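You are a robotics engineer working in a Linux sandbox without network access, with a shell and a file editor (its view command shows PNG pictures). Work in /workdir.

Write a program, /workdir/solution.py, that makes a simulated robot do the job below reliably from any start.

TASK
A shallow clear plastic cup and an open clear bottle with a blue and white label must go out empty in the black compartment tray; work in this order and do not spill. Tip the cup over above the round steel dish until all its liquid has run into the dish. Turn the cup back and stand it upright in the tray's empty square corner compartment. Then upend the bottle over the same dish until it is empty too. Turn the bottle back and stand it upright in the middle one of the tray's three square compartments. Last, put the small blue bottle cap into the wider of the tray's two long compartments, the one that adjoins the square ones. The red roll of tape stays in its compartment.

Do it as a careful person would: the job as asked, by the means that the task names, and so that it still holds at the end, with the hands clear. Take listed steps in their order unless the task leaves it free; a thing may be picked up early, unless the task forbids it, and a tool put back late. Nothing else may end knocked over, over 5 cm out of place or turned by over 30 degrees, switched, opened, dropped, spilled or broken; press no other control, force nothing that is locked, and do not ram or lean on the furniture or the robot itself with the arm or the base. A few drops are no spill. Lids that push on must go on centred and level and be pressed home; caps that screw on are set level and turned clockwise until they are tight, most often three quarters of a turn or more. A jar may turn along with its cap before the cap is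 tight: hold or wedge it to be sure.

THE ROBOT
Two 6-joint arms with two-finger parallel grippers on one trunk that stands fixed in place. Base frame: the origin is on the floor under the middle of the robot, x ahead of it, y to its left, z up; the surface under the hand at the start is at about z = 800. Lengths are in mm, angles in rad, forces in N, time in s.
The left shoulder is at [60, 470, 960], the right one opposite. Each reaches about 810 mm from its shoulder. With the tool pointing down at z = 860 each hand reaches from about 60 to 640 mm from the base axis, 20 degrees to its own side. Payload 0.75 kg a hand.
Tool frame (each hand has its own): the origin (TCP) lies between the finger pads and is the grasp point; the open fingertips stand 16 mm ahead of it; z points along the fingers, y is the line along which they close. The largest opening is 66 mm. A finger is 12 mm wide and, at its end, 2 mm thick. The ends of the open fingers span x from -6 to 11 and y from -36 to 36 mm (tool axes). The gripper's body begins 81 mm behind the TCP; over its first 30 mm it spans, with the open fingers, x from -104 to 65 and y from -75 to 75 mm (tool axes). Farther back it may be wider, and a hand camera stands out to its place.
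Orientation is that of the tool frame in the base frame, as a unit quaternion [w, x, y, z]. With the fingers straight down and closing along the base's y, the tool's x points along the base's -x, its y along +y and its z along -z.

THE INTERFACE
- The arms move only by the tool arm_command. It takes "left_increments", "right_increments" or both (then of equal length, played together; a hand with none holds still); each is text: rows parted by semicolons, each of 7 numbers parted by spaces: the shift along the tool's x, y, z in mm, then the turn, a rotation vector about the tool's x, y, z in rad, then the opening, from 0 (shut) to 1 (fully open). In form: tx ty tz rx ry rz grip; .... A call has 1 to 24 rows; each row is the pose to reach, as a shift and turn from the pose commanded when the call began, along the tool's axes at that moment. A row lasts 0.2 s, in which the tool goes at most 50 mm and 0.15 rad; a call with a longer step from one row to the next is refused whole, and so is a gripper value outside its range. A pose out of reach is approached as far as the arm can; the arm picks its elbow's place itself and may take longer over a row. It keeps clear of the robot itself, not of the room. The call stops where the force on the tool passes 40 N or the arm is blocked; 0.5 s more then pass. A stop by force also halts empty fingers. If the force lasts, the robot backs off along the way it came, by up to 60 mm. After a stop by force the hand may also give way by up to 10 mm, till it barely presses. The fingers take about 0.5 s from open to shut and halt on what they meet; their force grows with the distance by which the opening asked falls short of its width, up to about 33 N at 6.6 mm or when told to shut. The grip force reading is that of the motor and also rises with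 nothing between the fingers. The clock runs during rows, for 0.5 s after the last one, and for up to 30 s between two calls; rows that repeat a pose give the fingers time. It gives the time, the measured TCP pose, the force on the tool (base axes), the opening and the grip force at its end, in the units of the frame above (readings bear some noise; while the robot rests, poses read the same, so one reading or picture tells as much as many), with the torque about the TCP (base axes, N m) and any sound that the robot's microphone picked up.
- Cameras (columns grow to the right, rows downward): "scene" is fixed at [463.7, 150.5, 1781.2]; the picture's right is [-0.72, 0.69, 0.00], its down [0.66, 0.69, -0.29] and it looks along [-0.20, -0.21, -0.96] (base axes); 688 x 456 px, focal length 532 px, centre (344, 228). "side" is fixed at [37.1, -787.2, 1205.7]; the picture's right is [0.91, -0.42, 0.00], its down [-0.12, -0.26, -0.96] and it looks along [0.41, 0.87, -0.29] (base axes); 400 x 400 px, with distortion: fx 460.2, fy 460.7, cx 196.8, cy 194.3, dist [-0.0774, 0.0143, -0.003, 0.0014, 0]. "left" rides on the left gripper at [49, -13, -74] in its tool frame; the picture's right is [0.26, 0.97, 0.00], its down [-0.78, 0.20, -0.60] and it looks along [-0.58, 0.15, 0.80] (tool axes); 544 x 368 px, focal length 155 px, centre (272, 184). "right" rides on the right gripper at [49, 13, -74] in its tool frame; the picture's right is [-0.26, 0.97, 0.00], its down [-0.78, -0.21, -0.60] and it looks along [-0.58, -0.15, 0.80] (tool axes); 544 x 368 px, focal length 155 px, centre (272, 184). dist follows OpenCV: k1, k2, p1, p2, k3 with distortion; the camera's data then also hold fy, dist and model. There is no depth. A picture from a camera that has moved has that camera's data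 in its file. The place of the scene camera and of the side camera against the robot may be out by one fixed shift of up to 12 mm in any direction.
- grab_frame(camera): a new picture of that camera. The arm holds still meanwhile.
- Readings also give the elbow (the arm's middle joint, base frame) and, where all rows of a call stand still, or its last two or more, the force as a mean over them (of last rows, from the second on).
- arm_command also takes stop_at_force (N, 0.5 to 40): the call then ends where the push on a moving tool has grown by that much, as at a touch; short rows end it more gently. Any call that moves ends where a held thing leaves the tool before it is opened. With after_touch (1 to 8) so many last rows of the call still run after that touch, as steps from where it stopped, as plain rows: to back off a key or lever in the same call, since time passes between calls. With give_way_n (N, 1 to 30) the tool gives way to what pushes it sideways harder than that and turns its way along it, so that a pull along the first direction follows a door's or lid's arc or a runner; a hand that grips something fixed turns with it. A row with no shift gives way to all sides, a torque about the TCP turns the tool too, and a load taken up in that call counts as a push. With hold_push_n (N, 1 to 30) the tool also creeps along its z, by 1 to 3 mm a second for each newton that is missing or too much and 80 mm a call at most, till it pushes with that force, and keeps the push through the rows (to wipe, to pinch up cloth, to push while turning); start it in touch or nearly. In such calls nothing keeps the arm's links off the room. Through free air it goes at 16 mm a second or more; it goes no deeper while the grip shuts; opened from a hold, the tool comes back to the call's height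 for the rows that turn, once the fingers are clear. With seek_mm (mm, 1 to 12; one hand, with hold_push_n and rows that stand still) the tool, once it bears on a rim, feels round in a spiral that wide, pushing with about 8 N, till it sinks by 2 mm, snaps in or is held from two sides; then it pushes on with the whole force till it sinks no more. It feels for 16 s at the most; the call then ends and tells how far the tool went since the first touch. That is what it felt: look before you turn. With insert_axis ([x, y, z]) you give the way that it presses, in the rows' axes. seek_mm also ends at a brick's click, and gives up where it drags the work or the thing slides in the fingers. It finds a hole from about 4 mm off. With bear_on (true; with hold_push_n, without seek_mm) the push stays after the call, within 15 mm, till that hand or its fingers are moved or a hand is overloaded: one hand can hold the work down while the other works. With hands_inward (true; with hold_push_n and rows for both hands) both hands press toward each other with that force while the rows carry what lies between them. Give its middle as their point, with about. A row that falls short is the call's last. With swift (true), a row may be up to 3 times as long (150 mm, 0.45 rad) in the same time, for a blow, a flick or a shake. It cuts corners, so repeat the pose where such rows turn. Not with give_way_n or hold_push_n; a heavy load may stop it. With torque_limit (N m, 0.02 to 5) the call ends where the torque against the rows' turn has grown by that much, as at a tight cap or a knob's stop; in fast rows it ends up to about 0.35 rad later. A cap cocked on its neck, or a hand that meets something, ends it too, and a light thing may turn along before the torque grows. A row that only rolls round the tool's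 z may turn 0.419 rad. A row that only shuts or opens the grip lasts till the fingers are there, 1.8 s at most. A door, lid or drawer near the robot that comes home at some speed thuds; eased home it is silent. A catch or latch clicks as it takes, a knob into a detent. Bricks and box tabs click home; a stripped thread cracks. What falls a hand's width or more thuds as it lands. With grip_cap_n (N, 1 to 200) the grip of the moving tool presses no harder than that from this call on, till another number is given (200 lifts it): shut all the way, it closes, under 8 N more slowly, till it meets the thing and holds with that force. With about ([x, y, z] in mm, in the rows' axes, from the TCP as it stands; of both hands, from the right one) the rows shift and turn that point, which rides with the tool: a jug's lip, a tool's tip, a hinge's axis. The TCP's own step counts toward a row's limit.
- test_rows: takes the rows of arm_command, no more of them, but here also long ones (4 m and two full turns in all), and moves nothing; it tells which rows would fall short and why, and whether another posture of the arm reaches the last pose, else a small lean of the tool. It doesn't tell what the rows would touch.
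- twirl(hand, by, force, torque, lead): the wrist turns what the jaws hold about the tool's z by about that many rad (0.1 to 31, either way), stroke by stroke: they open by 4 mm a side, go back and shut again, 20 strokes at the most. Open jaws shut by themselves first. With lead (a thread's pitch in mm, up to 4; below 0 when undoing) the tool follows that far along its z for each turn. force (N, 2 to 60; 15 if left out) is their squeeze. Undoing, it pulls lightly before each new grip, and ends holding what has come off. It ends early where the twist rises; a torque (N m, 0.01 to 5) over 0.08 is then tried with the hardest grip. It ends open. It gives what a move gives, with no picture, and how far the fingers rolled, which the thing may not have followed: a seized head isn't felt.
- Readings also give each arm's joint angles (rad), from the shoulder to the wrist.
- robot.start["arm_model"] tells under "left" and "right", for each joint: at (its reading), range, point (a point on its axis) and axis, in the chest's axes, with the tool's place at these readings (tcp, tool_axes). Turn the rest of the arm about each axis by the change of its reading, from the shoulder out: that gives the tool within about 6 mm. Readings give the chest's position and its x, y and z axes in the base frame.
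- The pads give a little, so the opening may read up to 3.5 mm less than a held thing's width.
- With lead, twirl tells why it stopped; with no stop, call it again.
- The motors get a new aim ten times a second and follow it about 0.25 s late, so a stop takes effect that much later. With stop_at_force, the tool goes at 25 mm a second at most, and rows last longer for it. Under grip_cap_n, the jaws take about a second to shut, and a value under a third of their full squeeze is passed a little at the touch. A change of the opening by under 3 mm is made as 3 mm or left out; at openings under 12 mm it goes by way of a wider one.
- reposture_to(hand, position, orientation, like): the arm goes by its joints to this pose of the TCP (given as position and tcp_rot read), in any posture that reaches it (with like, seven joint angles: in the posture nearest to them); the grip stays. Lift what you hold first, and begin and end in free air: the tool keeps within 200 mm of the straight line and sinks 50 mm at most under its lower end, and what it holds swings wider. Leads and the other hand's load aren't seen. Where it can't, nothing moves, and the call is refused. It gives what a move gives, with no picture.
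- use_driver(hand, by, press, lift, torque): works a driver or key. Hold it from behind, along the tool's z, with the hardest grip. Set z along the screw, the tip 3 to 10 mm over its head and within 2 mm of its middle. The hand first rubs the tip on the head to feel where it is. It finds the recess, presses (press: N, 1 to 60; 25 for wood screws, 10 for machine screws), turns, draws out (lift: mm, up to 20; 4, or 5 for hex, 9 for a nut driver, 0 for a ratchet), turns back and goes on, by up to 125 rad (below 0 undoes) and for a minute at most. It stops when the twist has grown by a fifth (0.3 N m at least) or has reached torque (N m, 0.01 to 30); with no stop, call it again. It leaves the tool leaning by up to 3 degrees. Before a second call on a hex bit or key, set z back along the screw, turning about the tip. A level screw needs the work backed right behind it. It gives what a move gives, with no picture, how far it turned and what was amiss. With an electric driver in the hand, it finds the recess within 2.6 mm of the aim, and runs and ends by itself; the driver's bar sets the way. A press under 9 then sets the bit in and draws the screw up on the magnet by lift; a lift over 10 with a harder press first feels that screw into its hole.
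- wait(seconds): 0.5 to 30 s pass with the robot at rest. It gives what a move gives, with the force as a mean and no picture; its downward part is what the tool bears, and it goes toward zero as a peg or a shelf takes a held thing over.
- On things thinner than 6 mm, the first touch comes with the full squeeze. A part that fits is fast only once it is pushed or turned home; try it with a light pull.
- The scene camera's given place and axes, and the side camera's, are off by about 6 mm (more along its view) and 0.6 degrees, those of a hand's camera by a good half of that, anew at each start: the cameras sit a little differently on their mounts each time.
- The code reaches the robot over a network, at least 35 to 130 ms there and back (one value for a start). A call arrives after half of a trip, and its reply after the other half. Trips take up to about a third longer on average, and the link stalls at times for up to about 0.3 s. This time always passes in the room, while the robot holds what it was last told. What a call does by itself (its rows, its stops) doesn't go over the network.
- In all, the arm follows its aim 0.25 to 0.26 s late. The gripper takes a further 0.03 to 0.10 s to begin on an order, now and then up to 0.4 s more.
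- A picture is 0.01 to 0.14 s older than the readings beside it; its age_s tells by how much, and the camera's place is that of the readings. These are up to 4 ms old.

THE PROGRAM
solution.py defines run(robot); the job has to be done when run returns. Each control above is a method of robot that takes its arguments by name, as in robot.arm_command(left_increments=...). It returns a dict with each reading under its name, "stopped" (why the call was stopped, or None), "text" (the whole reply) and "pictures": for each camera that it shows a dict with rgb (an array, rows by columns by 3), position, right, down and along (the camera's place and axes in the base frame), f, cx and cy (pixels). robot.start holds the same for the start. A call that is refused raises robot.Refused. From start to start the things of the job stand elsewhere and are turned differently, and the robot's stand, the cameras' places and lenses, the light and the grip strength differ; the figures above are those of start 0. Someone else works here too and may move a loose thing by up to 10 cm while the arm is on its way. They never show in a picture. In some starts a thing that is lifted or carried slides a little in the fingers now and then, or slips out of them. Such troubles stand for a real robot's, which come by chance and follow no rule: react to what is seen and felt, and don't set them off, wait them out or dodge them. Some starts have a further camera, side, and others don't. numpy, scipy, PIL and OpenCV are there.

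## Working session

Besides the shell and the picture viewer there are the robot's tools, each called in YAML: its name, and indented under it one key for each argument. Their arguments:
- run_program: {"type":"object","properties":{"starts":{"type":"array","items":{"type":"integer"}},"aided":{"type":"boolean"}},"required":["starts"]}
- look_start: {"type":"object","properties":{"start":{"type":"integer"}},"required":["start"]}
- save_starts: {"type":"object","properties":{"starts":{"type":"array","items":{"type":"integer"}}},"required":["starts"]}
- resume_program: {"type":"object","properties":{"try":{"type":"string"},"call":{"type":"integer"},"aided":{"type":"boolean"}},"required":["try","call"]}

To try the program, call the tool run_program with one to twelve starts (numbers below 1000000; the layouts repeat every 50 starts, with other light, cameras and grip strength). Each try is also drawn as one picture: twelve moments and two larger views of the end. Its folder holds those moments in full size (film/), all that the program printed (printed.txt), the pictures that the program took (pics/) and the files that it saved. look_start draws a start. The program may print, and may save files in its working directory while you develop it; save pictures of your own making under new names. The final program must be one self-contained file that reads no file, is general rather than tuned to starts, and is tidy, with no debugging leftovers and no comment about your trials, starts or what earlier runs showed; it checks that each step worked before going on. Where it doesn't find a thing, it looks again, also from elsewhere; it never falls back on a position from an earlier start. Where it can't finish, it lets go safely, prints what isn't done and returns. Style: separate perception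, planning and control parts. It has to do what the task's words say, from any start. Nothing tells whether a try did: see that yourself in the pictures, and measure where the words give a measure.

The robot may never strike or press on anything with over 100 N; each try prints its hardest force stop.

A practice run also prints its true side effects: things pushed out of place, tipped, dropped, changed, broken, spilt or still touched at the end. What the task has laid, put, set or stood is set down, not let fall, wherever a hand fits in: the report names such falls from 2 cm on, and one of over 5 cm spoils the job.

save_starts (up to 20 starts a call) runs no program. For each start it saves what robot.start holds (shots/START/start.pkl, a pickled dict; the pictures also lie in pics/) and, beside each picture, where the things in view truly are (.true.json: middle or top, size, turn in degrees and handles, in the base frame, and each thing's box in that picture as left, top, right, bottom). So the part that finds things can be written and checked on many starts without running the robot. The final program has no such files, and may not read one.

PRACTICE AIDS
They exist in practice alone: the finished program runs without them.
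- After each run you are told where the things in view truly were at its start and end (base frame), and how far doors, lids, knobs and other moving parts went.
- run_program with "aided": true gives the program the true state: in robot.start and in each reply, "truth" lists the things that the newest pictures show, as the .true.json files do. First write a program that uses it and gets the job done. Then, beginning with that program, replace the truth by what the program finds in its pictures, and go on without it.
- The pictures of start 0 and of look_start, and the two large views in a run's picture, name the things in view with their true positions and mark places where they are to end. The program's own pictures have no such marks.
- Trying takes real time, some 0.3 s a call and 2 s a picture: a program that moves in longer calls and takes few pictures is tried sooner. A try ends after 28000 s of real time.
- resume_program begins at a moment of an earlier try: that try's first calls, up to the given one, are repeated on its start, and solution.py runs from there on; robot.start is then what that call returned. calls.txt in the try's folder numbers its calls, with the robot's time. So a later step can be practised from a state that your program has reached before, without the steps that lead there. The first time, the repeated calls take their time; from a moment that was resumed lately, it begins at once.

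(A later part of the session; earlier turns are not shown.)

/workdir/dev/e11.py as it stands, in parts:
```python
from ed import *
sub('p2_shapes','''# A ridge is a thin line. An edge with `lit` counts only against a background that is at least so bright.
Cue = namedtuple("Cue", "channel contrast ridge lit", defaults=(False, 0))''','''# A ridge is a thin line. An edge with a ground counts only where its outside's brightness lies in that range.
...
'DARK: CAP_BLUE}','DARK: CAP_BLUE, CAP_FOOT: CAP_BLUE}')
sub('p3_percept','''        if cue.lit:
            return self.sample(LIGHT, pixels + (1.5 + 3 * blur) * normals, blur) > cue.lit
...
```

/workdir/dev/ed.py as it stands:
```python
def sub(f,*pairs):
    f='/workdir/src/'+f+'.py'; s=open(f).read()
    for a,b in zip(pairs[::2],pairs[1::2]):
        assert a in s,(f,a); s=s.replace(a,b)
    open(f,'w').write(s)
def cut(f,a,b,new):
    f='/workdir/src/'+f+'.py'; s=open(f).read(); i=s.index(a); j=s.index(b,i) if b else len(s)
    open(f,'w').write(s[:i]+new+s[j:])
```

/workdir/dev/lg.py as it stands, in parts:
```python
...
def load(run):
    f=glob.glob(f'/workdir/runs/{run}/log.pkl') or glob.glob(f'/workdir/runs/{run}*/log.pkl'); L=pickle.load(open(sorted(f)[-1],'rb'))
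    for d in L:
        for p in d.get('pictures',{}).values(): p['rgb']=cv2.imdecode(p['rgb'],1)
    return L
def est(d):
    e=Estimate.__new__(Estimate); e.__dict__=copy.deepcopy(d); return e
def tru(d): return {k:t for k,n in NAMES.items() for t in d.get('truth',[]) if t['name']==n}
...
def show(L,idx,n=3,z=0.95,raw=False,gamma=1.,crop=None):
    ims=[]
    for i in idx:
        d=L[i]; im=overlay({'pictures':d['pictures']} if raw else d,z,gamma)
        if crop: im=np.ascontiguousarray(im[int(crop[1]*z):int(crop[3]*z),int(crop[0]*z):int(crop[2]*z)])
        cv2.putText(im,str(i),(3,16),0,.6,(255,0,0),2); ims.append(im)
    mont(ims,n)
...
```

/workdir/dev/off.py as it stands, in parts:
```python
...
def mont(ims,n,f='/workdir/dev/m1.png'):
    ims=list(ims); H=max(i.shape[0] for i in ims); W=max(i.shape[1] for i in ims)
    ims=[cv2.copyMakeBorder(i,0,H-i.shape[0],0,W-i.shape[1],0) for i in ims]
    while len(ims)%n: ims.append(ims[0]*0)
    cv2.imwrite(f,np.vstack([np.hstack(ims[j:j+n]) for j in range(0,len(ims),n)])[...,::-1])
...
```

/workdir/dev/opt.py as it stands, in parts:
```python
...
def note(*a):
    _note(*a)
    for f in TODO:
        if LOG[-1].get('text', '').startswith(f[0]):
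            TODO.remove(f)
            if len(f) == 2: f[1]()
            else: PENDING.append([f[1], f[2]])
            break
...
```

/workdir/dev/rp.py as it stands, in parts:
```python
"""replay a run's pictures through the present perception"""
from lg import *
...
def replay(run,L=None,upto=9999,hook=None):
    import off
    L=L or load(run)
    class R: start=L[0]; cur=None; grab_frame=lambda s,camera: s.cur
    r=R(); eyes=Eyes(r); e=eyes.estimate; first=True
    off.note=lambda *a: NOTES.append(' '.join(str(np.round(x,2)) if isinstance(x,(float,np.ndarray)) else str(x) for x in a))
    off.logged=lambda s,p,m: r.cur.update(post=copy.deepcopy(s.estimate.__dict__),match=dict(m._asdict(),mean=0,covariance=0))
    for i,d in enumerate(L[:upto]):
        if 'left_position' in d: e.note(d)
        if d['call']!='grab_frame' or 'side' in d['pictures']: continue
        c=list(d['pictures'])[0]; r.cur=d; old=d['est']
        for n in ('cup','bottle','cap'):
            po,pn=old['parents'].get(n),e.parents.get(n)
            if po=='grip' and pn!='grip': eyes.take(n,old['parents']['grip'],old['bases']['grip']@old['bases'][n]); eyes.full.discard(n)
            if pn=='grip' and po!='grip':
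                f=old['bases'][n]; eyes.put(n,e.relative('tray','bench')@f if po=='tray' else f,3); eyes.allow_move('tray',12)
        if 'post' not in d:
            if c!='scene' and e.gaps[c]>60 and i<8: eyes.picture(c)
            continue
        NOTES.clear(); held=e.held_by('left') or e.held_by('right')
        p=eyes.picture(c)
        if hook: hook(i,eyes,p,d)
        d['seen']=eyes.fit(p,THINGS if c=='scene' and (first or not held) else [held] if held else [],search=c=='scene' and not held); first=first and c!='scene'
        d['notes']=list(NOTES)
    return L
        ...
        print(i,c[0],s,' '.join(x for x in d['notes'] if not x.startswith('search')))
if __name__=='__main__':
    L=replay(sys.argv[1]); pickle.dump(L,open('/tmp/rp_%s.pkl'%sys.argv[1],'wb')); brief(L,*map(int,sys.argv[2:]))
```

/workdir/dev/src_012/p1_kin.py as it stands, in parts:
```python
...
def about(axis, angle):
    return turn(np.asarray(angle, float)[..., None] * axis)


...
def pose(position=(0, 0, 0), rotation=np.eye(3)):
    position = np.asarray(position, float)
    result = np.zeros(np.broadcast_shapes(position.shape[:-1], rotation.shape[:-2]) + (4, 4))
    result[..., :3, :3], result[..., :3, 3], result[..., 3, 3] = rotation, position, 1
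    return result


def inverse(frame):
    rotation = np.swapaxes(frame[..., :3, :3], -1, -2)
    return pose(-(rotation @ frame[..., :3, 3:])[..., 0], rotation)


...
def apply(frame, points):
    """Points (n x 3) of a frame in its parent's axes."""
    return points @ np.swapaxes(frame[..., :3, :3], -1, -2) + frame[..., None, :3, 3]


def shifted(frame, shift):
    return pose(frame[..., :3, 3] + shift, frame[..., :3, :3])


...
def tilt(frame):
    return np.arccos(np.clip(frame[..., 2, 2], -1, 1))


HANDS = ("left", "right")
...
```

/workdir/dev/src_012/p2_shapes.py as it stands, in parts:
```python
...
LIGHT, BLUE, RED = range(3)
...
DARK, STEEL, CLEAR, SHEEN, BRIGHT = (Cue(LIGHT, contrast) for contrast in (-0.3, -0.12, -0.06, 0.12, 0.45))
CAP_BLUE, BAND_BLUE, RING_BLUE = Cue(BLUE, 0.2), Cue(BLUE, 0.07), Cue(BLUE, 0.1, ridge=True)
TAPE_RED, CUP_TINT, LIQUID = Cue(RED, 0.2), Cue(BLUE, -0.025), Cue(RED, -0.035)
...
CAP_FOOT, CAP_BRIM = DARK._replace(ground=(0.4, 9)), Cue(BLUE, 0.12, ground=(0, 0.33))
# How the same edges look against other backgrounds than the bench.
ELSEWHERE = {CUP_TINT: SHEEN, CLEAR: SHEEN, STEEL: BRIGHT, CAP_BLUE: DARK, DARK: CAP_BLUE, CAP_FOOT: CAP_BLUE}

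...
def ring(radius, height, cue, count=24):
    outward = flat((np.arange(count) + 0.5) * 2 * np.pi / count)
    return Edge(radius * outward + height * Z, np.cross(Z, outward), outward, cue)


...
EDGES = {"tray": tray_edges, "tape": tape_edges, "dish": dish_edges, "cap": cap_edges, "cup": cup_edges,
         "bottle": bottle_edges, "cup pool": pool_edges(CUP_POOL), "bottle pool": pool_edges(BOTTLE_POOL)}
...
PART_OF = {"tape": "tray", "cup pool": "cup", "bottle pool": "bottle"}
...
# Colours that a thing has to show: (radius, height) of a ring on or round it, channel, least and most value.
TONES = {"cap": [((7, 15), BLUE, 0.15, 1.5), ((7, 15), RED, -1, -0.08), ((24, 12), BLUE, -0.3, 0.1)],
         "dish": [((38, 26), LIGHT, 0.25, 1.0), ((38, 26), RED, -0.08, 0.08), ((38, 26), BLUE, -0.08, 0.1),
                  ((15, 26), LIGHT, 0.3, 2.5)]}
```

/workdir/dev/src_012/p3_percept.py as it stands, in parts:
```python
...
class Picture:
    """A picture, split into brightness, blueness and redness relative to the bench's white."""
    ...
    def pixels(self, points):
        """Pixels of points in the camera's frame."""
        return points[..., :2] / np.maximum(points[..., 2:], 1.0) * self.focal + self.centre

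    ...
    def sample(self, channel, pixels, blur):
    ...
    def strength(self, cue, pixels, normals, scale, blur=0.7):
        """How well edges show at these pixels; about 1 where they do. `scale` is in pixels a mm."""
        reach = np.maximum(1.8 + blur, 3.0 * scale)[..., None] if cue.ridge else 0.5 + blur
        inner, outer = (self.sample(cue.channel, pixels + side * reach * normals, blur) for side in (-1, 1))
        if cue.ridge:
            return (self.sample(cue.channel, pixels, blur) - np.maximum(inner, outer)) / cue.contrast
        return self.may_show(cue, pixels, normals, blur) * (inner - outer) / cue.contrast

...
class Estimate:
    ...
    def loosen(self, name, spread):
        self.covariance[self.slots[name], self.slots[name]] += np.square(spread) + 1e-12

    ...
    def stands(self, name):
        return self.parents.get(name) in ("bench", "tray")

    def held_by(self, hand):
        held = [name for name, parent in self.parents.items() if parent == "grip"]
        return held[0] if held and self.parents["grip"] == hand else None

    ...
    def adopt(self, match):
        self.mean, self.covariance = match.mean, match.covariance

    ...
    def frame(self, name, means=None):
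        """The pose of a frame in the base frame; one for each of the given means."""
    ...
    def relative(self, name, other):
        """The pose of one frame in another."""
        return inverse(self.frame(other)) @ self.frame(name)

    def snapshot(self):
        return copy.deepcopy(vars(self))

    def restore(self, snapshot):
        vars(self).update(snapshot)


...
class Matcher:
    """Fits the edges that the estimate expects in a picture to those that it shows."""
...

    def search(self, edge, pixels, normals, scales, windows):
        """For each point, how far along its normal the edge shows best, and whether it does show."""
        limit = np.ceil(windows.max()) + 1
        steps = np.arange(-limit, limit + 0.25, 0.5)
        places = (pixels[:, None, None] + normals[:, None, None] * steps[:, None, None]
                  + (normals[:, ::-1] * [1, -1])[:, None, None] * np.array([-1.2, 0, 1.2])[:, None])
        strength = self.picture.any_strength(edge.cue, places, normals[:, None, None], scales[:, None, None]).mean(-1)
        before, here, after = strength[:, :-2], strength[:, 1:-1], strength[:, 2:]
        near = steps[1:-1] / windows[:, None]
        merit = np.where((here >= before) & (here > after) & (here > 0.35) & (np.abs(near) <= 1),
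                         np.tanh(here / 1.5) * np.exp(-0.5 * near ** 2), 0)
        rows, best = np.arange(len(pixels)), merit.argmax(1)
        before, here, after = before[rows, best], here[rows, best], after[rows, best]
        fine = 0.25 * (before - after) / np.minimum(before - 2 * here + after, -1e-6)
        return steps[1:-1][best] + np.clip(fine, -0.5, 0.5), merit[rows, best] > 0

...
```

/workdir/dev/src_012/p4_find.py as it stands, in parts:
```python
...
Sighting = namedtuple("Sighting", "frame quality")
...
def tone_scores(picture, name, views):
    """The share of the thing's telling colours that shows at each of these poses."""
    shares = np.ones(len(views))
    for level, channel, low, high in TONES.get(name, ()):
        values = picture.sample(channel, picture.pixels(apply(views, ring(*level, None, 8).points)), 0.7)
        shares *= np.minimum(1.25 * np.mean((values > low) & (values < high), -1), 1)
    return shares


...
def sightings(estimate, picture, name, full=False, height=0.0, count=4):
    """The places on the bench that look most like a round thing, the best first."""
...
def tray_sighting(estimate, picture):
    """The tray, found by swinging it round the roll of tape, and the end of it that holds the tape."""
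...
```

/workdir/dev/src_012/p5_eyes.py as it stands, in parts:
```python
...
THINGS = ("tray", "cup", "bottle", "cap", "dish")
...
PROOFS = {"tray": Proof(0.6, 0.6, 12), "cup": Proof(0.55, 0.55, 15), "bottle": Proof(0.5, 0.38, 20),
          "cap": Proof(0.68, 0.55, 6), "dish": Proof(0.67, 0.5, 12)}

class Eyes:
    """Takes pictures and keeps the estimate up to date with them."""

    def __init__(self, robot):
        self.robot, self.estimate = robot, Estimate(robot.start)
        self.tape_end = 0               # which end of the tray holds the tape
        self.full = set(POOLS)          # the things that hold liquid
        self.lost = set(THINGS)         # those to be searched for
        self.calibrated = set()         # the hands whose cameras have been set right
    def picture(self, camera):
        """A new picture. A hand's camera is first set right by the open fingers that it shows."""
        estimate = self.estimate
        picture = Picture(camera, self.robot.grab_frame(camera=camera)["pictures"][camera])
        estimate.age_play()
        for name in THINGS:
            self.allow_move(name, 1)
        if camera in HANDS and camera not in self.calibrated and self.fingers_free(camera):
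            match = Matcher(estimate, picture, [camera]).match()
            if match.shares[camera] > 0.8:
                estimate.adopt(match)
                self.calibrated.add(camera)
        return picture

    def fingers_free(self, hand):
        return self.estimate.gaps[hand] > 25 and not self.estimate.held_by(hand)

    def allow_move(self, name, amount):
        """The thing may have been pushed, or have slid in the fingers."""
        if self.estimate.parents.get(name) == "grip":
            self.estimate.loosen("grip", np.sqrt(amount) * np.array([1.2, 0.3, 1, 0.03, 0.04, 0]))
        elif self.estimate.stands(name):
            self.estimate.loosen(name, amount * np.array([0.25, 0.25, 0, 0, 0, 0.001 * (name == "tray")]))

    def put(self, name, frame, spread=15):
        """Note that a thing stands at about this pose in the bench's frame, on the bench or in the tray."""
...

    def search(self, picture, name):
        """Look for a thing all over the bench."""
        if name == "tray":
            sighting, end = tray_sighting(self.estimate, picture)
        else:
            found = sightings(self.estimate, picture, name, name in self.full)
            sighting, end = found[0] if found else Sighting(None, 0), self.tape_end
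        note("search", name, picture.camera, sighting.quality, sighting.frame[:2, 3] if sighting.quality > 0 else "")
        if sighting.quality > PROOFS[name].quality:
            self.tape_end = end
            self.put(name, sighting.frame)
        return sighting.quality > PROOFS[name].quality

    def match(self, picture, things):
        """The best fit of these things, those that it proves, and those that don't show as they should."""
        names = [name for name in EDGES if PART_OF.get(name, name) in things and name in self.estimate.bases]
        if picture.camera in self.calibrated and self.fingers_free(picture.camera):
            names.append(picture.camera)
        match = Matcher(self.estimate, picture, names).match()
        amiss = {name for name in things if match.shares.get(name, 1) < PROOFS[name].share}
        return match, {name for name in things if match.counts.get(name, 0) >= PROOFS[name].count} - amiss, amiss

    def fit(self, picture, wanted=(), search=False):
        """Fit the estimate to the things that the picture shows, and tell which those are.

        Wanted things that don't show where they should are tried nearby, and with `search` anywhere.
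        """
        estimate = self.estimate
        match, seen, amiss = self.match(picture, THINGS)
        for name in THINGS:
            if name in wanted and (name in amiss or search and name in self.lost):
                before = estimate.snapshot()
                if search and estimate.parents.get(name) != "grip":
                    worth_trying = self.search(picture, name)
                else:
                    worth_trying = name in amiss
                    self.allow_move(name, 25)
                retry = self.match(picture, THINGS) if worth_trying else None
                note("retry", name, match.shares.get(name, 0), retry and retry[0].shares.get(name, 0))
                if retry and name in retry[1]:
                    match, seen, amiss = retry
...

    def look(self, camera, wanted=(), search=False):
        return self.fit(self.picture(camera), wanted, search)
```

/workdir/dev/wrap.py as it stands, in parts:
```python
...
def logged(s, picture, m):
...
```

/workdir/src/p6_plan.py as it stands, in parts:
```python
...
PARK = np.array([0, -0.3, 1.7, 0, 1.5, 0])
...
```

View /workdir/dev/m1.png

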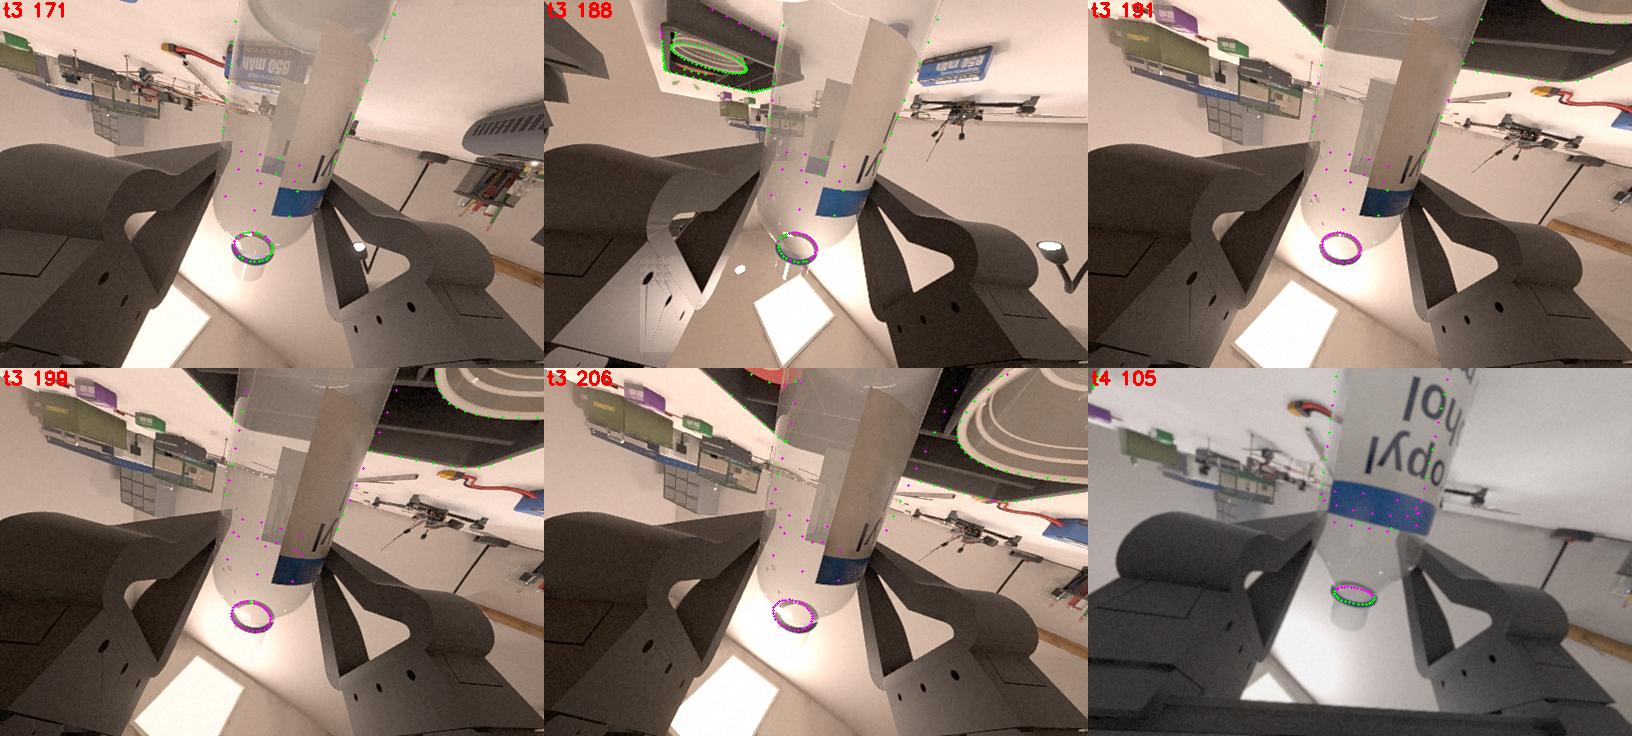

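```bash
cd /workdir/dev; export OMP_NUM_THREADS=1 OPENBLAS_NUM_THREADS=1; cat > bm.py <<'E'
"""replay benchmark: errors of the last look before each grip and release"""
from rp import *
from multiprocessing import Pool
import off
def one(run):
    L=load(run); 
    def hook(i,eyes,p,d): pass
    # injected shifts
    L=replay(run,L); T={}; rows=[]; lastd=None; notes=[]; gone=[]; held=None
    for i,d in enumerate(L):
        T.update(tru(d))
        if 'seen' in d:
            e=est(d['post']); c=list(d['pictures'])[0]; m=d['match']
            notes+=[f'{i}{c[0]}:{n}' for n in d['notes'] if n.startswith('loos')]
            if c=='scene': gone+=[f'{i}:{n}' for n in d['notes'] if n.startswith('amiss')]
            tr=pose([*T['tray']['centre'][:2],800],about(Z,np.radians(T['tray']['yaw']+90))) if 'tray' in T else None
            held=e.held_by('left') or e.held_by('right')
            if held and held in T and tr is not None:
                mid=np.array([[0,0,T[held]['size'][2]/2]])
                err=apply(e.relative(held,'tray'),mid)[0]-apply(inverse(tr),np.array([T[held]['centre']]))[0]
                lastd=(held,i,err,np.degrees(tilt(e.frame(held)))-T[held]['tilt'],m['shares'].get(held,0))
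            if not held and lastd: rows.append(lastd); lastd=None
    return run,rows,notes,gone
if __name__=='__main__':
    runs=[r.split('/')[-2] for a in sys.argv[2:] for r in sorted(glob.glob(f'/workdir/runs/{a}*/log.pkl'))]
    R=Pool(2).map(one,runs,1); pickle.dump(R,open(f'/tmp/bm_{sys.argv[1]}.pkl','wb'))
    for k in ('cup','bottle','cap'):
        rows=[(run,*r) for run,rs,_,_ in R for r in rs if r[0]==k]; E=np.array([r[3] for r in rows]); t=np.array([r[4] for r in rows])
        print(k,len(rows),'mean',E.mean(0).round(1),'sd',E.std(0).round(1),'tilt rms %.1f'%np.sqrt((t**2).mean()),'worst',*['%s@%d%s'%(r[0][1:3]+'_'+r[0][9:],r[2],r[3].round().astype(int)) for r in sorted(rows,key=lambda r:-np.linalg.norm(r[3]))[:4]])
    print('loosened',[(run[1:3]+'_'+run[9:],n) for run,_,n,_ in R if n])
E
time python bm.py a 010 011 014_start3 014_start4 014_start7; python - <<'E'
import pickle
R=pickle.load(open('/tmp/bm_a.pkl','rb'))
for run,_,_,g in R: print(run,*[x.replace('amiss ','') for x in g])
E
```

```text
cup 22 mean [ 0.1 -0.6 -1.4] sd [0.6 0.7 0.6] tilt rms 1.0 worst 14_3@30[-2 -2 -3] 11_16@57[ 0 -1 -3] 11_20@56[ 0 -2 -1] 11_21@59[ 1 -1 -2]
bottle 24 mean [-0.2 -1.1 -1.6] sd [1.8 2.1 1.5] tilt rms 2.1 worst 14_4@105[ 8 -9  3] 14_3@209[ 2  3 -5] 11_19@126[-1  0 -3] 11_14@140[-2 -2 -2]
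cap 33 mean [ 0.2 -0.1  1. ] sd [1.6 0.7 1.2] tilt rms 3.1 worst 14_3@234[-4  0 -1] 11_17@210[ 2 -1  3] 10_2@172[3 0 3] 14_3@325[3 1 2]
loosened []
010_start10 165:cap 0.00/2 170:cap 0.50/4
010_start11 169:dish 0.00/2
010_start12
010_start13 58:bottle 0.33/18
010_start2
010_start7
010_start8 190:cap 0.00/2
010_start9
011_start14
011_start15
011_start16
011_start17
011_start18
011_start19
011_start20
011_start21
011_start22
011_start23 222:cap 0.33/3
014_start3
014_start4
014_start7
real	5m10.276s
user	9m38.236s
sys	0m2.303s
```

```bash
cd /workdir/dev; export OMP_NUM_THREADS=1 OPENBLAS_NUM_THREADS=1; cat > ms.py <<'E'
from lg import *
import collections
S=collections.defaultdict(list)
for a in sys.argv[1:]:
  for r in sorted(glob.glob(f'/workdir/runs/{a}*/log.pkl')):
    L=pickle.load(open(r,'rb')); name=None; k=0; run=r.split('/')[-2]; last=None; gap0=None
    for i,d in enumerate(L):
        if d['call']=='note' and d['text'].startswith('goal'): name=d['text'].split()[1]; k=0; last=None; gap0=None
        if not name: continue
        if 'off' in d:
            last=d; gap0=gap0 or d[d['hand']+'_finger_gap']
        if d['call']=='grab_frame' and last:
            S[name,k].append((round(float(last['off'][2]),1),round(float(np.hypot(*last['off'][:2])),1),round(last[last['hand']+'_finger_gap']-gap0,1),run[1:3]+'_'+run[9:])); k+=1; last=None
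            if k==3: name=None
for key in sorted(S):
    v=S[key]; print(key,len(v),'z',[(x[0],x[3]) for x in sorted(v,reverse=True)[:4]],'xy',[(x[1],x[3]) for x in sorted(v,key=lambda x:-x[1])[:3]],'gap',[(x[2],x[3]) for x in sorted(v,key=lambda x:-abs(x[2]))[:2]])
E
python ms.py 010 011 012 013 014
```

```text
('bottle', 0) 35 z [(1.3, '14_0'), (1.3, '10_11'), (1.0, '11_15'), (1.0, '12_127')] xy [(1.6, '11_22'), (1.5, '11_18'), (1.4, '10_2')] gap [(0.0, '10_10'), (0.0, '10_11')]
('bottle', 1) 35 z [(1.4, '10_7'), (1.2, '14_1'), (1.2, '12_129'), (1.1, '11_17')] xy [(2.0, '14_4'), (1.6, '11_15'), (1.4, '11_16')] gap [(-0.7, '10_12'), (0.0, '10_10')]
('bottle', 2) 35 z [(4.1, '11_23'), (2.6, '10_2'), (2.0, '11_19'), (1.9, '11_22')] xy [(2.4, '11_23'), (2.1, '11_22'), (1.8, '10_7')] gap [(-0.7, '10_12'), (0.0, '10_10')]
('cap', 0) 48 z [(1.4, '11_16'), (1.2, '11_21'), (1.1, '11_15'), (1.1, '11_22')] xy [(1.6, '11_16'), (1.5, '11_17'), (1.3, '10_11')] gap [(0.0, '10_10'), (0.0, '10_11')]
('cap', 1) 48 z [(1.6, '14_3'), (1.5, '11_21'), (1.4, '11_23'), (1.2, '10_7')] xy [(2.2, '14_3'), (1.4, '10_11'), (1.4, '12_129')] gap [(0.0, '10_10'), (0.0, '10_11')]
('cap', 2) 48 z [(3.8, '14_3'), (3.2, '10_7'), (2.5, '14_4'), (2.2, '12_126')] xy [(1.8, '14_7'), (1.6, '11_19'), (1.6, '12_124')] gap [(0.0, '10_10'), (0.0, '10_11')]
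('cup', 0) 42 z [(2.7, '14_0'), (1.1, '11_14'), (1.0, '10_11'), (0.9, '10_7')] xy [(1.8, '14_0'), (1.6, '11_16'), (1.5, '11_18')] gap [(0.0, '10_10'), (0.0, '10_11')]
('cup', 1) 42 z [(4.7, '10_9'), (3.2, '14_2'), (1.0, '12_128'), (0.9, '13_126')] xy [(2.9, '10_9'), (1.7, '14_2'), (1.5, '14_1')] gap [(0.6, '14_2'), (0.0, '10_10')]
('cup', 2) 42 z [(3.0, '14_3'), (1.5, '14_2'), (1.5, '11_19'), (1.1, '14_7')] xy [(2.2, '14_3'), (1.1, '10_10'), (1.1, '11_14')] gap [(3.8, '14_2'), (0.0, '10_10')]
```

```bash
cd /workdir/dev; export OMP_NUM_THREADS=1 OPENBLAS_NUM_THREADS=1; python - <<'E'
from ed import *
sub('p3_percept','''            return (self.sample(cue.channel, pixels, blur) - np.maximum(inner, outer)) / cue.contrast
''','''            middle = self.sample(cue.channel, pixels, blur)
            return np.minimum((middle - inner) / cue.contrast, (middle - outer) / cue.contrast)
''')
sub('p2_shapes','''ELSEWHERE = {CUP_TINT: SHEEN, CLEAR: SHEEN, STEEL: BRIGHT, CAP_BLUE: DARK, DARK: CAP_BLUE, CAP_FOOT: CAP_BLUE}''',
'''ELSEWHERE = {CUP_TINT: SHEEN, CLEAR: SHEEN, STEEL: BRIGHT, CAP_BLUE: DARK, DARK: CAP_BLUE, CAP_FOOT: CAP_BLUE,
             RING_BLUE: DARK._replace(ridge=True)}''')
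sub('p5_eyes','''        for name in THINGS:
            self.allow_move(name, 1)
''','''        for name in THINGS:
            if estimate.stands(name) or name == estimate.held_by(camera):
                self.allow_move(name, 1)
''','''        if self.estimate.parents.get(name) == "grip":
            self.estimate.loosen("grip", np.sqrt(amount) * np.array([1.2, 0.3, 1, 0.03, 0.04, 0]))
        elif self.estimate.stands(name):
            self.estimate.loosen(name, amount * np.array([0.25, 0.25, 0, 0, 0, 0.001 * (name == "tray")]))
''','''        parent = self.estimate.parents.get(name)
        if parent == "grip":
            self.estimate.loosen("grip", np.sqrt(amount) * np.array([1.2, 0.3, 1, 0.015, 0.04, 0]))
        elif parent:
            settle = np.array([0.15, 0.007, 0.007]) * (parent == "tray" and name != "cap")
            self.estimate.loosen(name, amount * np.array([0.25, 0.25, *settle, 0.001 * (name == "tray")]))
''','''class Eyes:''','''# A fit, the things that it proves, those that don't show as they should, and of these the ones in full view.
Fit = namedtuple("Fit", "match seen amiss missed")


class Eyes:''')
cut('p5_eyes','    def search(self','    def look(','''    def search(self, picture, name):
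        """Look for a thing all over the bench, and note its place if it is found."""
        if name == "tray":
            sighting, end = tray_sighting(self.estimate, picture)
        else:
            found = sightings(self.estimate, picture, name, name in self.full)
            sighting, end = found[0] if found else Sighting(None, 0), self.tape_end
        note("search", name, picture.camera, sighting.quality, sighting.frame[:2, 3] if sighting.quality > 0 else "")
        if sighting.quality > PROOFS[name].quality:
            self.tape_end = end
            self.put(name, sighting.frame)

    def match(self, picture, things=THINGS):
        names = [name for name in EDGES if PART_OF.get(name, name) in things and name in self.estimate.bases]
        if picture.camera in self.calibrated and self.fingers_free(picture.camera):
            names.append(picture.camera)
        match = Matcher(self.estimate, picture, names).match()
        amiss = {name for name in things if match.shares.get(name, 1) < PROOFS[name].share}
        in_view = {name for name in things if match.counts.get(name, 0) >= PROOFS[name].count}
        return Fit(match, in_view - amiss, amiss, in_view & amiss)

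    def refit_one(self, picture, fit, name, search):
        """The fit with one thing tried nearby, or with `search` anywhere, if it then shows."""
        before = self.estimate.snapshot()
        if search:
            self.search(picture, name)
        else:
            self.allow_move(name, 25)
        refit = self.match(picture)
        note("retry", name, fit.match.shares.get(name, 0), refit.match.shares.get(name, 0))
        if name in refit.seen:
            return refit
        self.estimate.restore(before)
        return fit

    def refit_all(self, picture, fit):
        """The fit with the hand and all things in view in doubt, if clearly more of them then show."""
        estimate, before = self.estimate, self.estimate.snapshot()
        for name in fit.seen | fit.missed:
            self.allow_move(name, 20 if estimate.stands(name) else 4)
        for hand in HANDS:
            if hand == picture.camera or estimate.held_by(hand) in fit.missed:
                estimate.loosen(hand, 0.7 * estimate.OFFSET_SPREAD)
        refit = self.match(picture)
        if refit.seen > fit.seen and refit.match.score > fit.match.score + 10:
            note("loosened", *fit.missed, fit.match.score, refit.match.score)
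            return refit
        estimate.restore(before)
        return fit

    def fit(self, picture, wanted=(), search=False):
        """Fit the estimate to the things that the picture shows, and tell which those are.

        Wanted things that don't show where they should are tried nearby, and with `search` anywhere.
        """
        estimate, fit = self.estimate, self.match(picture)
        for name in sorted(wanted, key=THINGS.index):
            if name in fit.amiss and (estimate.stands(name) or picture.camera in HANDS):
                fit = self.refit_one(picture, fit, name, search=False)
            if search and name in (fit.amiss | self.lost) - fit.seen and estimate.parents.get(name) != "grip":
                fit = self.refit_one(picture, fit, name, search=True)
        if fit.missed:
            fit = self.refit_all(picture, fit)
        if picture.camera == "scene":
            self.lost |= {name for name in fit.missed if estimate.stands(name)}
        if fit.amiss:
            note("amiss", *["%s %.2f/%d" % (name, fit.match.shares[name], fit.match.counts[name]) for name in fit.amiss])
            fit = self.match(picture, set(THINGS) - fit.amiss)
        self.lost -= fit.seen
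        estimate.adopt(fit.match)
        logged(self, picture, fit.match)
        return fit.seen

''')
s=open('rp.py').read()
s=s.replace('''        if 'left_position' in d: e.note(d)
''','''        if 'left_position' in d: e.note(d)
        if d['call']=='note' and d['text'].startswith('INJ shift'):
            w=d['text'].split(); e.bases[w[2]]=shifted(e.bases[w[2]],[float(w[3]),float(w[4]),0])
''')
open('rp.py','w').write(s)
E
python rp.py 014_start2 14 112 | cut -c1-250
```

```text
16 r  tra 0.95/22[-1,4,1] cap 1.00/5 
19 r  cup 0.92/72 bot 0.76/38 loosened bottle 83.06 136.26 amiss dish 0.00/5
23 r  cup 0.90/62 bot 0.69/16 
26 r  cup 0.98/59 bot 0.56/9 
32 r  cup* 0.98/43[-9,2,0]t4/3 bot 0.70/10 
35 r  cup* 0.95/41[-10,3,-1]t4/3 bot 0.74/19 
38 r  cup* 0.95/41[-7,1,-1]t5/6 cap 1.00/22 amiss dish 0.11/27
41 s  tra 0.98/55[-4,3,1] cup* 0.97/33[-5,3,-1]t5/6 bot 1.00/69[-5,3,0] cap 1.00/24[-5,2,0] amiss dish 0.05/21
46 r  cup* 0.98/41[-7,3,-1]t6/6 dis 1.00/4 amiss tray 0.50/2
48 s  tra 0.90/49[-7,5,1] cup* 1.00/35[-8,4,-1]t5/6 bot 1.00/70[-7,3,0] cap 1.00/24[-7,3,0] amiss dish 0.00/56
53 s  tra 0.90/48[-7,4,1] cup* 0.97/35[-6,4,0]t6/6 bot 1.00/70[-7,3,0] cap 1.00/24[-7,3,0] amiss dish 0.00/56
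61 s  tra 0.97/62 bot 1.00/70[-7,3,0] cap 1.00/24[-7,3,0] amiss dish 0.02/56
66 r  cup* 0.90/41[-7,4,1]t9/9 cap 1.00/6 
69 s  tra 0.86/56[-7,4,1] cup* 0.88/33[-6,4,1]t9/9 bot 1.00/70[-7,3,0] cap 1.00/24[-7,3,0] amiss dish 0.02/56
72 r  tra 1.00/2[-7,4,1] cup* 0.95/44[-7,4,1]t5/5 
73 s  tra 0.87/61[-7,4,2] cup* 0.97/37[-5,4,1]t4/5 bot 1.00/70[-7,3,0] cap 1.00/24[-7,2,1] amiss dish 0.04/56
80 r  tra 1.00/2[-6,5,2] cup* 0.93/44[-5,5,0]t116/116 bot 0.65/37 
84 r  tra 1.00/3[-6,5,2] cup* 0.91/44[-6,5,1]t5/5 
86 r  tra 0.85/20[-6,4,2] cup* 0.98/44[-7,4,0]t2/2 
88 s  tra 0.93/54[-7,4,2] cup* 0.82/44[-7,4,0]t2/2 bot 1.00/70[-7,3,0] cap 1.00/24[-7,2,1] amiss dish 0.02/56
92 r  tra 0.94/16[-7,4,2] cup* 0.95/44[-6,5,0]t1/1 
94 s  tra 0.92/53[-7,4,2] cup* 0.75/48[-6,5,1]t1/1 bot 1.00/70[-7,3,0] cap 1.00/24[-7,2,1] amiss dish 0.02/56
100 r  tra 0.92/12[-8,5,2] cup* 0.70/43[-4,7,-3]t3/6 
101 s  tra 0.92/53[-7,4,1] cup* 0.62/52[-5,7,-3]t3/6 bot 1.00/70[-7,3,0] cap 1.00/24[-7,2,0] amiss dish 0.02/56
110 r  tra 1.00/21[-6,5,1] amiss cup 0.55/62
```

```bash
cd /workdir/dev; export OMP_NUM_THREADS=1 OPENBLAS_NUM_THREADS=1; cat > sq.py <<'E'
"""true and false sighting qualities in the surveys of logged runs"""
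from lg import *
from multiprocessing import Pool
def one(run):
    L=load(run); out=[]; n=0
    idx=[i for i,d in enumerate(L) if 'post' in d and 'scene' in d['pictures'] and all(np.abs(d['post']['joints'][h]-PARK).max()<.15 for h in HANDS)]
    for i in idx[:1]+idx[2:4]:
        d=L[i]; e=est(d['post']); pic=Picture('scene',d['pictures']['scene'])
        P={k:e.relative(k,'bench')[:2,3] for k in THINGS if k in e.bases}
        for k in ('dish','cap','bottle','cup'):
            if k!='dish' and i!=idx[0] and not (k=='cap' or e.parents[k]=='bench'): continue
            S=sightings(e,pic,k,k+' pool' in e.bases,count=10)
            tq=max([s.quality for s in S if np.linalg.norm(s.frame[:2,3]-P[k])<8],default=0)
            F=[s for s in S if np.linalg.norm(s.frame[:2,3]-P[k])>45]
            G=[s for s in F if all(np.linalg.norm(s.frame[:2,3]-P[o])>40 for o in P if o not in (k,'tray'))]
            out.append((k,run,i,i==idx[0],e.parents[k],tq,F[0].quality if F else 0,G[0].quality if G else 0,(G[0].frame[:2,3]-P['tray']).round() if G else None))
    return out
if __name__=='__main__':
    runs=[r.split('/')[-2] for a in sys.argv[1:] for r in sorted(glob.glob(f'/workdir/runs/{a}*/log.pkl'))]
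    R=sum(Pool(2).map(one,runs,1),[]); pickle.dump(R,open('/tmp/sq.pkl','wb'))
    for k in ('dish','cap','bottle','cup'):
        for first in (True,False):
            r=[x for x in R if x[0]==k and x[3]==first]
            if r: print(k,first,len(r),'true low',[(round(x[5],2),x[1][1:3]+x[1][9:],x[2],x[4][0]) for x in sorted(r,key=lambda x:x[5])[:4]],'false',np.round(sorted([x[6] for x in r])[-2:],2),'free',[(round(x[7],2),x[8].tolist()) for x in sorted(r,key=lambda x:-x[7])[:3]])
E
time python sq.py 010 011 012 014 | sed 's/np.float[0-9]*//g'
```

```text
dish True 34 true low [((0.7), '1010', 3, 'b'), ((0.74), '1123', 3, 'b'), ((0.75), '1120', 3, 'b'), ((0.76), '1122', 3, 'b')] false [0.53 0.54] free [((0.54), [313.0, -102.0]), ((0.53), [316.0, -88.0]), ((0.5), [270.0, -83.0])]
dish False 68 true low [((0.64), '1010', 133, 'b'), ((0.65), '1114', 89, 'b'), ((0.66), '1114', 90, 'b'), ((0.66), '1123', 90, 'b')] false [0.52 0.53] free [((0.53), [314.0, -102.0]), ((0.52), [314.0, -93.0]), ((0.52), [313.0, -106.0])]
cap True 34 true low [((0.74), '142', 3, 'b'), ((0.74), '102', 3, 'b'), ((0.74), '12131', 3, 'b'), ((0.78), '140', 3, 'b')] false [0.66 0.67] free [((0.67), [208.0, 254.0]), ((0.66), [197.0, 256.0]), ((0.64), [199.0, 254.0])]
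cap False 68 true low [((0.72), '12131', 81, 'b'), ((0.72), '12131', 82, 'b'), ((0.73), '102', 134, 'b'), ((0.73), '102', 67, 'b')] false [0.66 0.68] free [((0.68), [206.0, 253.0]), ((0.66), [203.0, 249.0]), ((0.65), [203.0, 249.0])]
bottle True 34 true low [((0.63), '1013', 3, 'b'), ((0.68), '12124', 3, 'b'), ((0.7), '12125', 3, 'b'), ((0.72), '12129', 3, 'b')] false [0.47 0.48] free [((0.48), [197.0, 275.0]), ((0.43), [214.0, 271.0]), ((0.42), [192.0, 267.0])]
bottle False 60 true low [((0.66), '1013', 77, 'b'), ((0.67), '12124', 86, 'b'), ((0.68), '12124', 87, 'b'), ((0.68), '12125', 91, 'b')] false [0.46 0.47] free [((0.47), [198.0, 269.0]), ((0.46), [197.0, 272.0]), ((0.45), [200.0, 260.0])]
cup True 34 true low [((0.65), '1114', 3, 'b'), ((0.7), '12129', 3, 'b'), ((0.72), '12124', 3, 'b'), ((0.79), '12125', 3, 'b')] false [0.47 0.49] free [((0.49), [-45.0, -81.0]), ((0.47), [-32.0, -80.0]), ((0.47), [-48.0, -79.0])]
real	1m49.922s
user	3m33.009s
sys	0m1.407s
```

```bash
cd /workdir/dev; export OMP_NUM_THREADS=1 OPENBLAS_NUM_THREADS=1; cat > cq.py <<'E'
from lg import *
from multiprocessing import Pool
import off
def one(run):
    L=pickle.load(open(f'/workdir/runs/{run}/log.pkl','rb')); d=[d for d in L if 'post' in d and 'scene' in d['pictures']][0]
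    p=dict(d['pictures']['scene']); p['rgb']=cv2.imdecode(p['rgb'],1); e=est(d['post']); pic=Picture('scene',p); P=e.relative('cap','bench')[:2,3]; out=[]
    base=TONES['cap'][:2]
    for extra in ([((24,12),BLUE,-.3,.1)],[((24,12),BLUE,-.3,.1)]*2,[((20,10),BLUE,-.3,.1),((26,10),BLUE,-.3,.1)],[((21,10),BLUE,-.3,.08),((28,10),BLUE,-.3,.06)]):
        TONES['cap']=base+extra
        S=sightings(e,pic,'cap',count=6)
        out.append((max([s.quality for s in S if np.linalg.norm(s.frame[:2,3]-P)<8],default=0),max([s.quality for s in S if np.linalg.norm(s.frame[:2,3]-P)>30],default=0)))
    TONES['cap']=base+[None]
    return out
runs=[r.split('/')[-2] for a in ('010','011','012') for r in sorted(glob.glob(f'/workdir/runs/{a}*/log.pkl'))]
R=np.array(Pool(2).map(one,runs,1)); print(R[:,:,0].min(0),np.median(R[:,:,0],0),R[:,:,1].max(0),(R[:,:,0]-R[:,:,1]).min(0))
E
python cq.py
```

```text
[0.74 0.74 0.74 0.74] [0.88 0.88 0.88 0.88] [0.67 0.66 0.63 0.63] [0.19 0.2  0.24 0.24]
```

```bash
cd /workdir/dev; export OMP_NUM_THREADS=1 OPENBLAS_NUM_THREADS=1; python - <<'E'
from lg import *
R=pickle.load(open('/tmp/sq.pkl','rb')); r=sorted([x for x in R if x[0]=='cap' and x[3]],key=lambda x:-x[7]); r=r[:4]+sorted(r,key=lambda x:x[5])[:2]; ims=[]
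for x in r:
    L=load(x[1]); d=L[x[2]]; e=est(d['post']); p=d['pictures']['scene']; pic=Picture('scene',p)
    for P in (x[8]+e.relative('tray','bench')[:2,3], e.relative('cap','bench')[:2,3]):
        u=pic.pixels(apply(e.relative('bench','scene camera'),np.array([[*P,8]])))[0].round().astype(int)
        im=np.pad(p['rgb'],((30,30),(30,30),(0,0)))[u[1]+5:u[1]+56,u[0]+5:u[0]+56]; ims.append(cv2.resize(im,None,fx=4,fy=4,interpolation=cv2.INTER_NEAREST))
mont(ims[::2]+ims[1::2],6)
E
```

```text
(no output)
```

View /workdir/dev/m1.png

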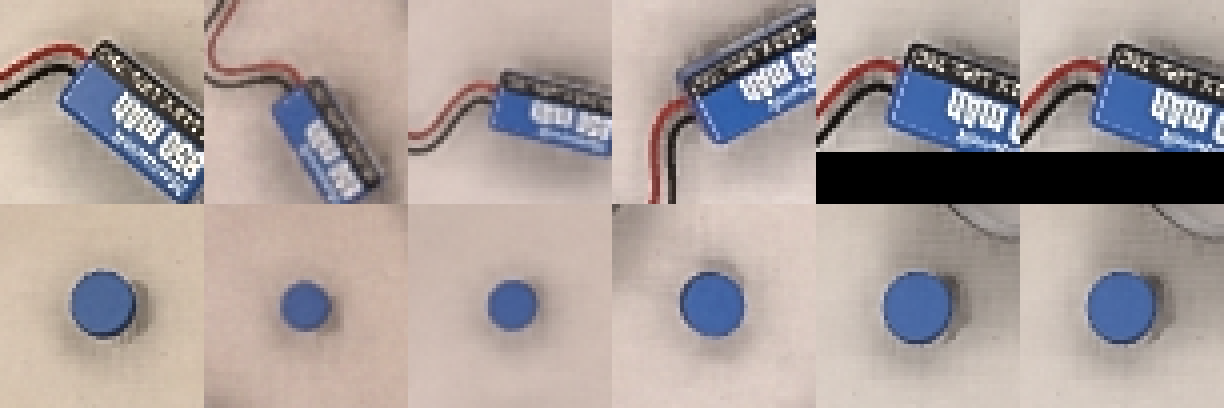

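```bash
cd /workdir/dev; export OMP_NUM_THREADS=1 OPENBLAS_NUM_THREADS=1; cat > cq.py <<'E'
from lg import *
from multiprocessing import Pool
import off
def mk(tones,power,n=24):
    def tone_scores(picture, name, views):
        shares = np.ones(len(views))
        for level, channel, low, high in tones:
            values = picture.sample(channel, picture.pixels(apply(views, ring(*level, None, n).points)), 0.7)
            shares *= np.mean((values > low) & (values < high), -1)**power
        return shares
    return tone_scores
B=[((7,15),BLUE,.15,1.5),((7,15),RED,-1,-.08)]
V=[mk(B+[((21,10),BLUE,-.3,.1)],2),mk([((10,15),BLUE,.15,1.5),B[1],((20,10),BLUE,-.3,.1),((27,10),BLUE,-.3,.1)],1),mk([((10,15),BLUE,.15,1.5),B[1],((20,10),BLUE,-.3,.1),((27,10),BLUE,-.3,.1)],2),
   mk([((10,15),BLUE,.15,1.5),B[1],((20,10),BLUE,-.3,.1),((27,10),BLUE,-.3,.1),((34,10),BLUE,-.3,.1)],1)]
def one(run):
    L=pickle.load(open(f'/workdir/runs/{run}/log.pkl','rb')); D=[d for d in L if 'post' in d and 'scene' in d['pictures']]; res=[]
    for d in (D[0],D[-1]):
        p=dict(d['pictures']['scene']); p['rgb']=cv2.imdecode(p['rgb'],1); e=est(d['post']); pic=Picture('scene',p); P=e.relative('cap','bench')[:2,3]; out=[]
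        for v in V:
            off.tone_scores=v
            S=sightings(e,pic,'cap',count=6)
            out.append((max([s.quality for s in S if np.linalg.norm(s.frame[:2,3]-P)<8],default=0),max([s.quality for s in S if np.linalg.norm(s.frame[:2,3]-P)>30],default=0)))
        res.append(out)
    return res
runs=[r.split('/')[-2] for a in ('010','011','012') for r in sorted(glob.glob(f'/workdir/runs/{a}*/log.pkl'))]
RR=np.array(Pool(2).map(one,runs,1))
for R in (RR[:,0],RR[:,1]): print(R[:,:,0].min(0),np.percentile(R[:,:,0],20,axis=0),np.median(R[:,:,0],0),R[:,:,1].max(0),(R[:,:,0]-R[:,:,1]).min(0))
E
python cq.py
```

```text
[0.74 0.74 0.74 0.74] [0.83 0.83 0.83 0.83] [0.88 0.88 0.88 0.88] [0.45 0.49 0.34 0.43] [0.41 0.37 0.52 0.43]
[0.89 0.89 0.81 0.8 ] [0.99 0.99 0.99 0.99] [1. 1. 1. 1.] [0.44 0.46 0.31 0.4 ] [0.55 0.54 0.67 0.57]
```

```bash
cd /workdir/dev; export OMP_NUM_THREADS=1 OPENBLAS_NUM_THREADS=1; python - <<'E'
from ed import *
sub('p4_find','''ring(*level, None, 8).points)), 0.7)
        shares *= np.minimum(1.25 * np.mean((values > low) & (values < high), -1), 1)''','''ring(*level, None).points)), 0.7)
        shares *= np.minimum(1.1 * np.mean((values > low) & (values < high), -1), 1) ** 2''')
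sub('p2_shapes','''TONES = {"cap": [((7, 15), BLUE, 0.15, 1.5), ((7, 15), RED, -1, -0.08), ((24, 12), BLUE, -0.3, 0.1)],''',
'''TONES = {"cap": [((10, 15), BLUE, 0.15, 1.5), ((7, 15), RED, -1, -0.08),
                 ((20, 10), BLUE, -0.3, 0.1), ((27, 10), BLUE, -0.3, 0.1)],''')
E
time python sq.py 010 011 012 014 | sed 's/np.float[0-9]*//g' | head -4
```

```text
dish True 34 true low [((0.7), '1010', 3, 'b'), ((0.74), '1123', 3, 'b'), ((0.75), '1120', 3, 'b'), ((0.76), '1122', 3, 'b')] false [0.48 0.52] free [((0.52), [314.0, -101.0]), ((0.48), [271.0, -82.0]), ((0.46), [311.0, -94.0])]
dish False 68 true low [((0.64), '1010', 133, 'b'), ((0.65), '1114', 89, 'b'), ((0.66), '1114', 90, 'b'), ((0.66), '1123', 90, 'b')] false [0.52 0.52] free [((0.52), [314.0, -102.0]), ((0.52), [313.0, -105.0]), ((0.48), [270.0, -84.0])]
cap True 34 true low [((0.74), '142', 3, 'b'), ((0.74), '102', 3, 'b'), ((0.74), '12131', 3, 'b'), ((0.78), '140', 3, 'b')] false [0.42 0.5 ] free [((0.5), [208.0, 254.0]), ((0.42), [205.0, 252.0]), ((0.41), [204.0, 258.0])]
cap False 68 true low [((0.72), '12131', 81, 'b'), ((0.72), '12131', 82, 'b'), ((0.73), '102', 134, 'b'), ((0.73), '102', 67, 'b')] false [0.48 0.51] free [((0.51), [206.0, 253.0]), ((0.48), [206.0, 253.0]), ((0.42), [203.0, 303.0])]
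real	2m24.137s
user	4m37.334s
sys	0m1.848s
```

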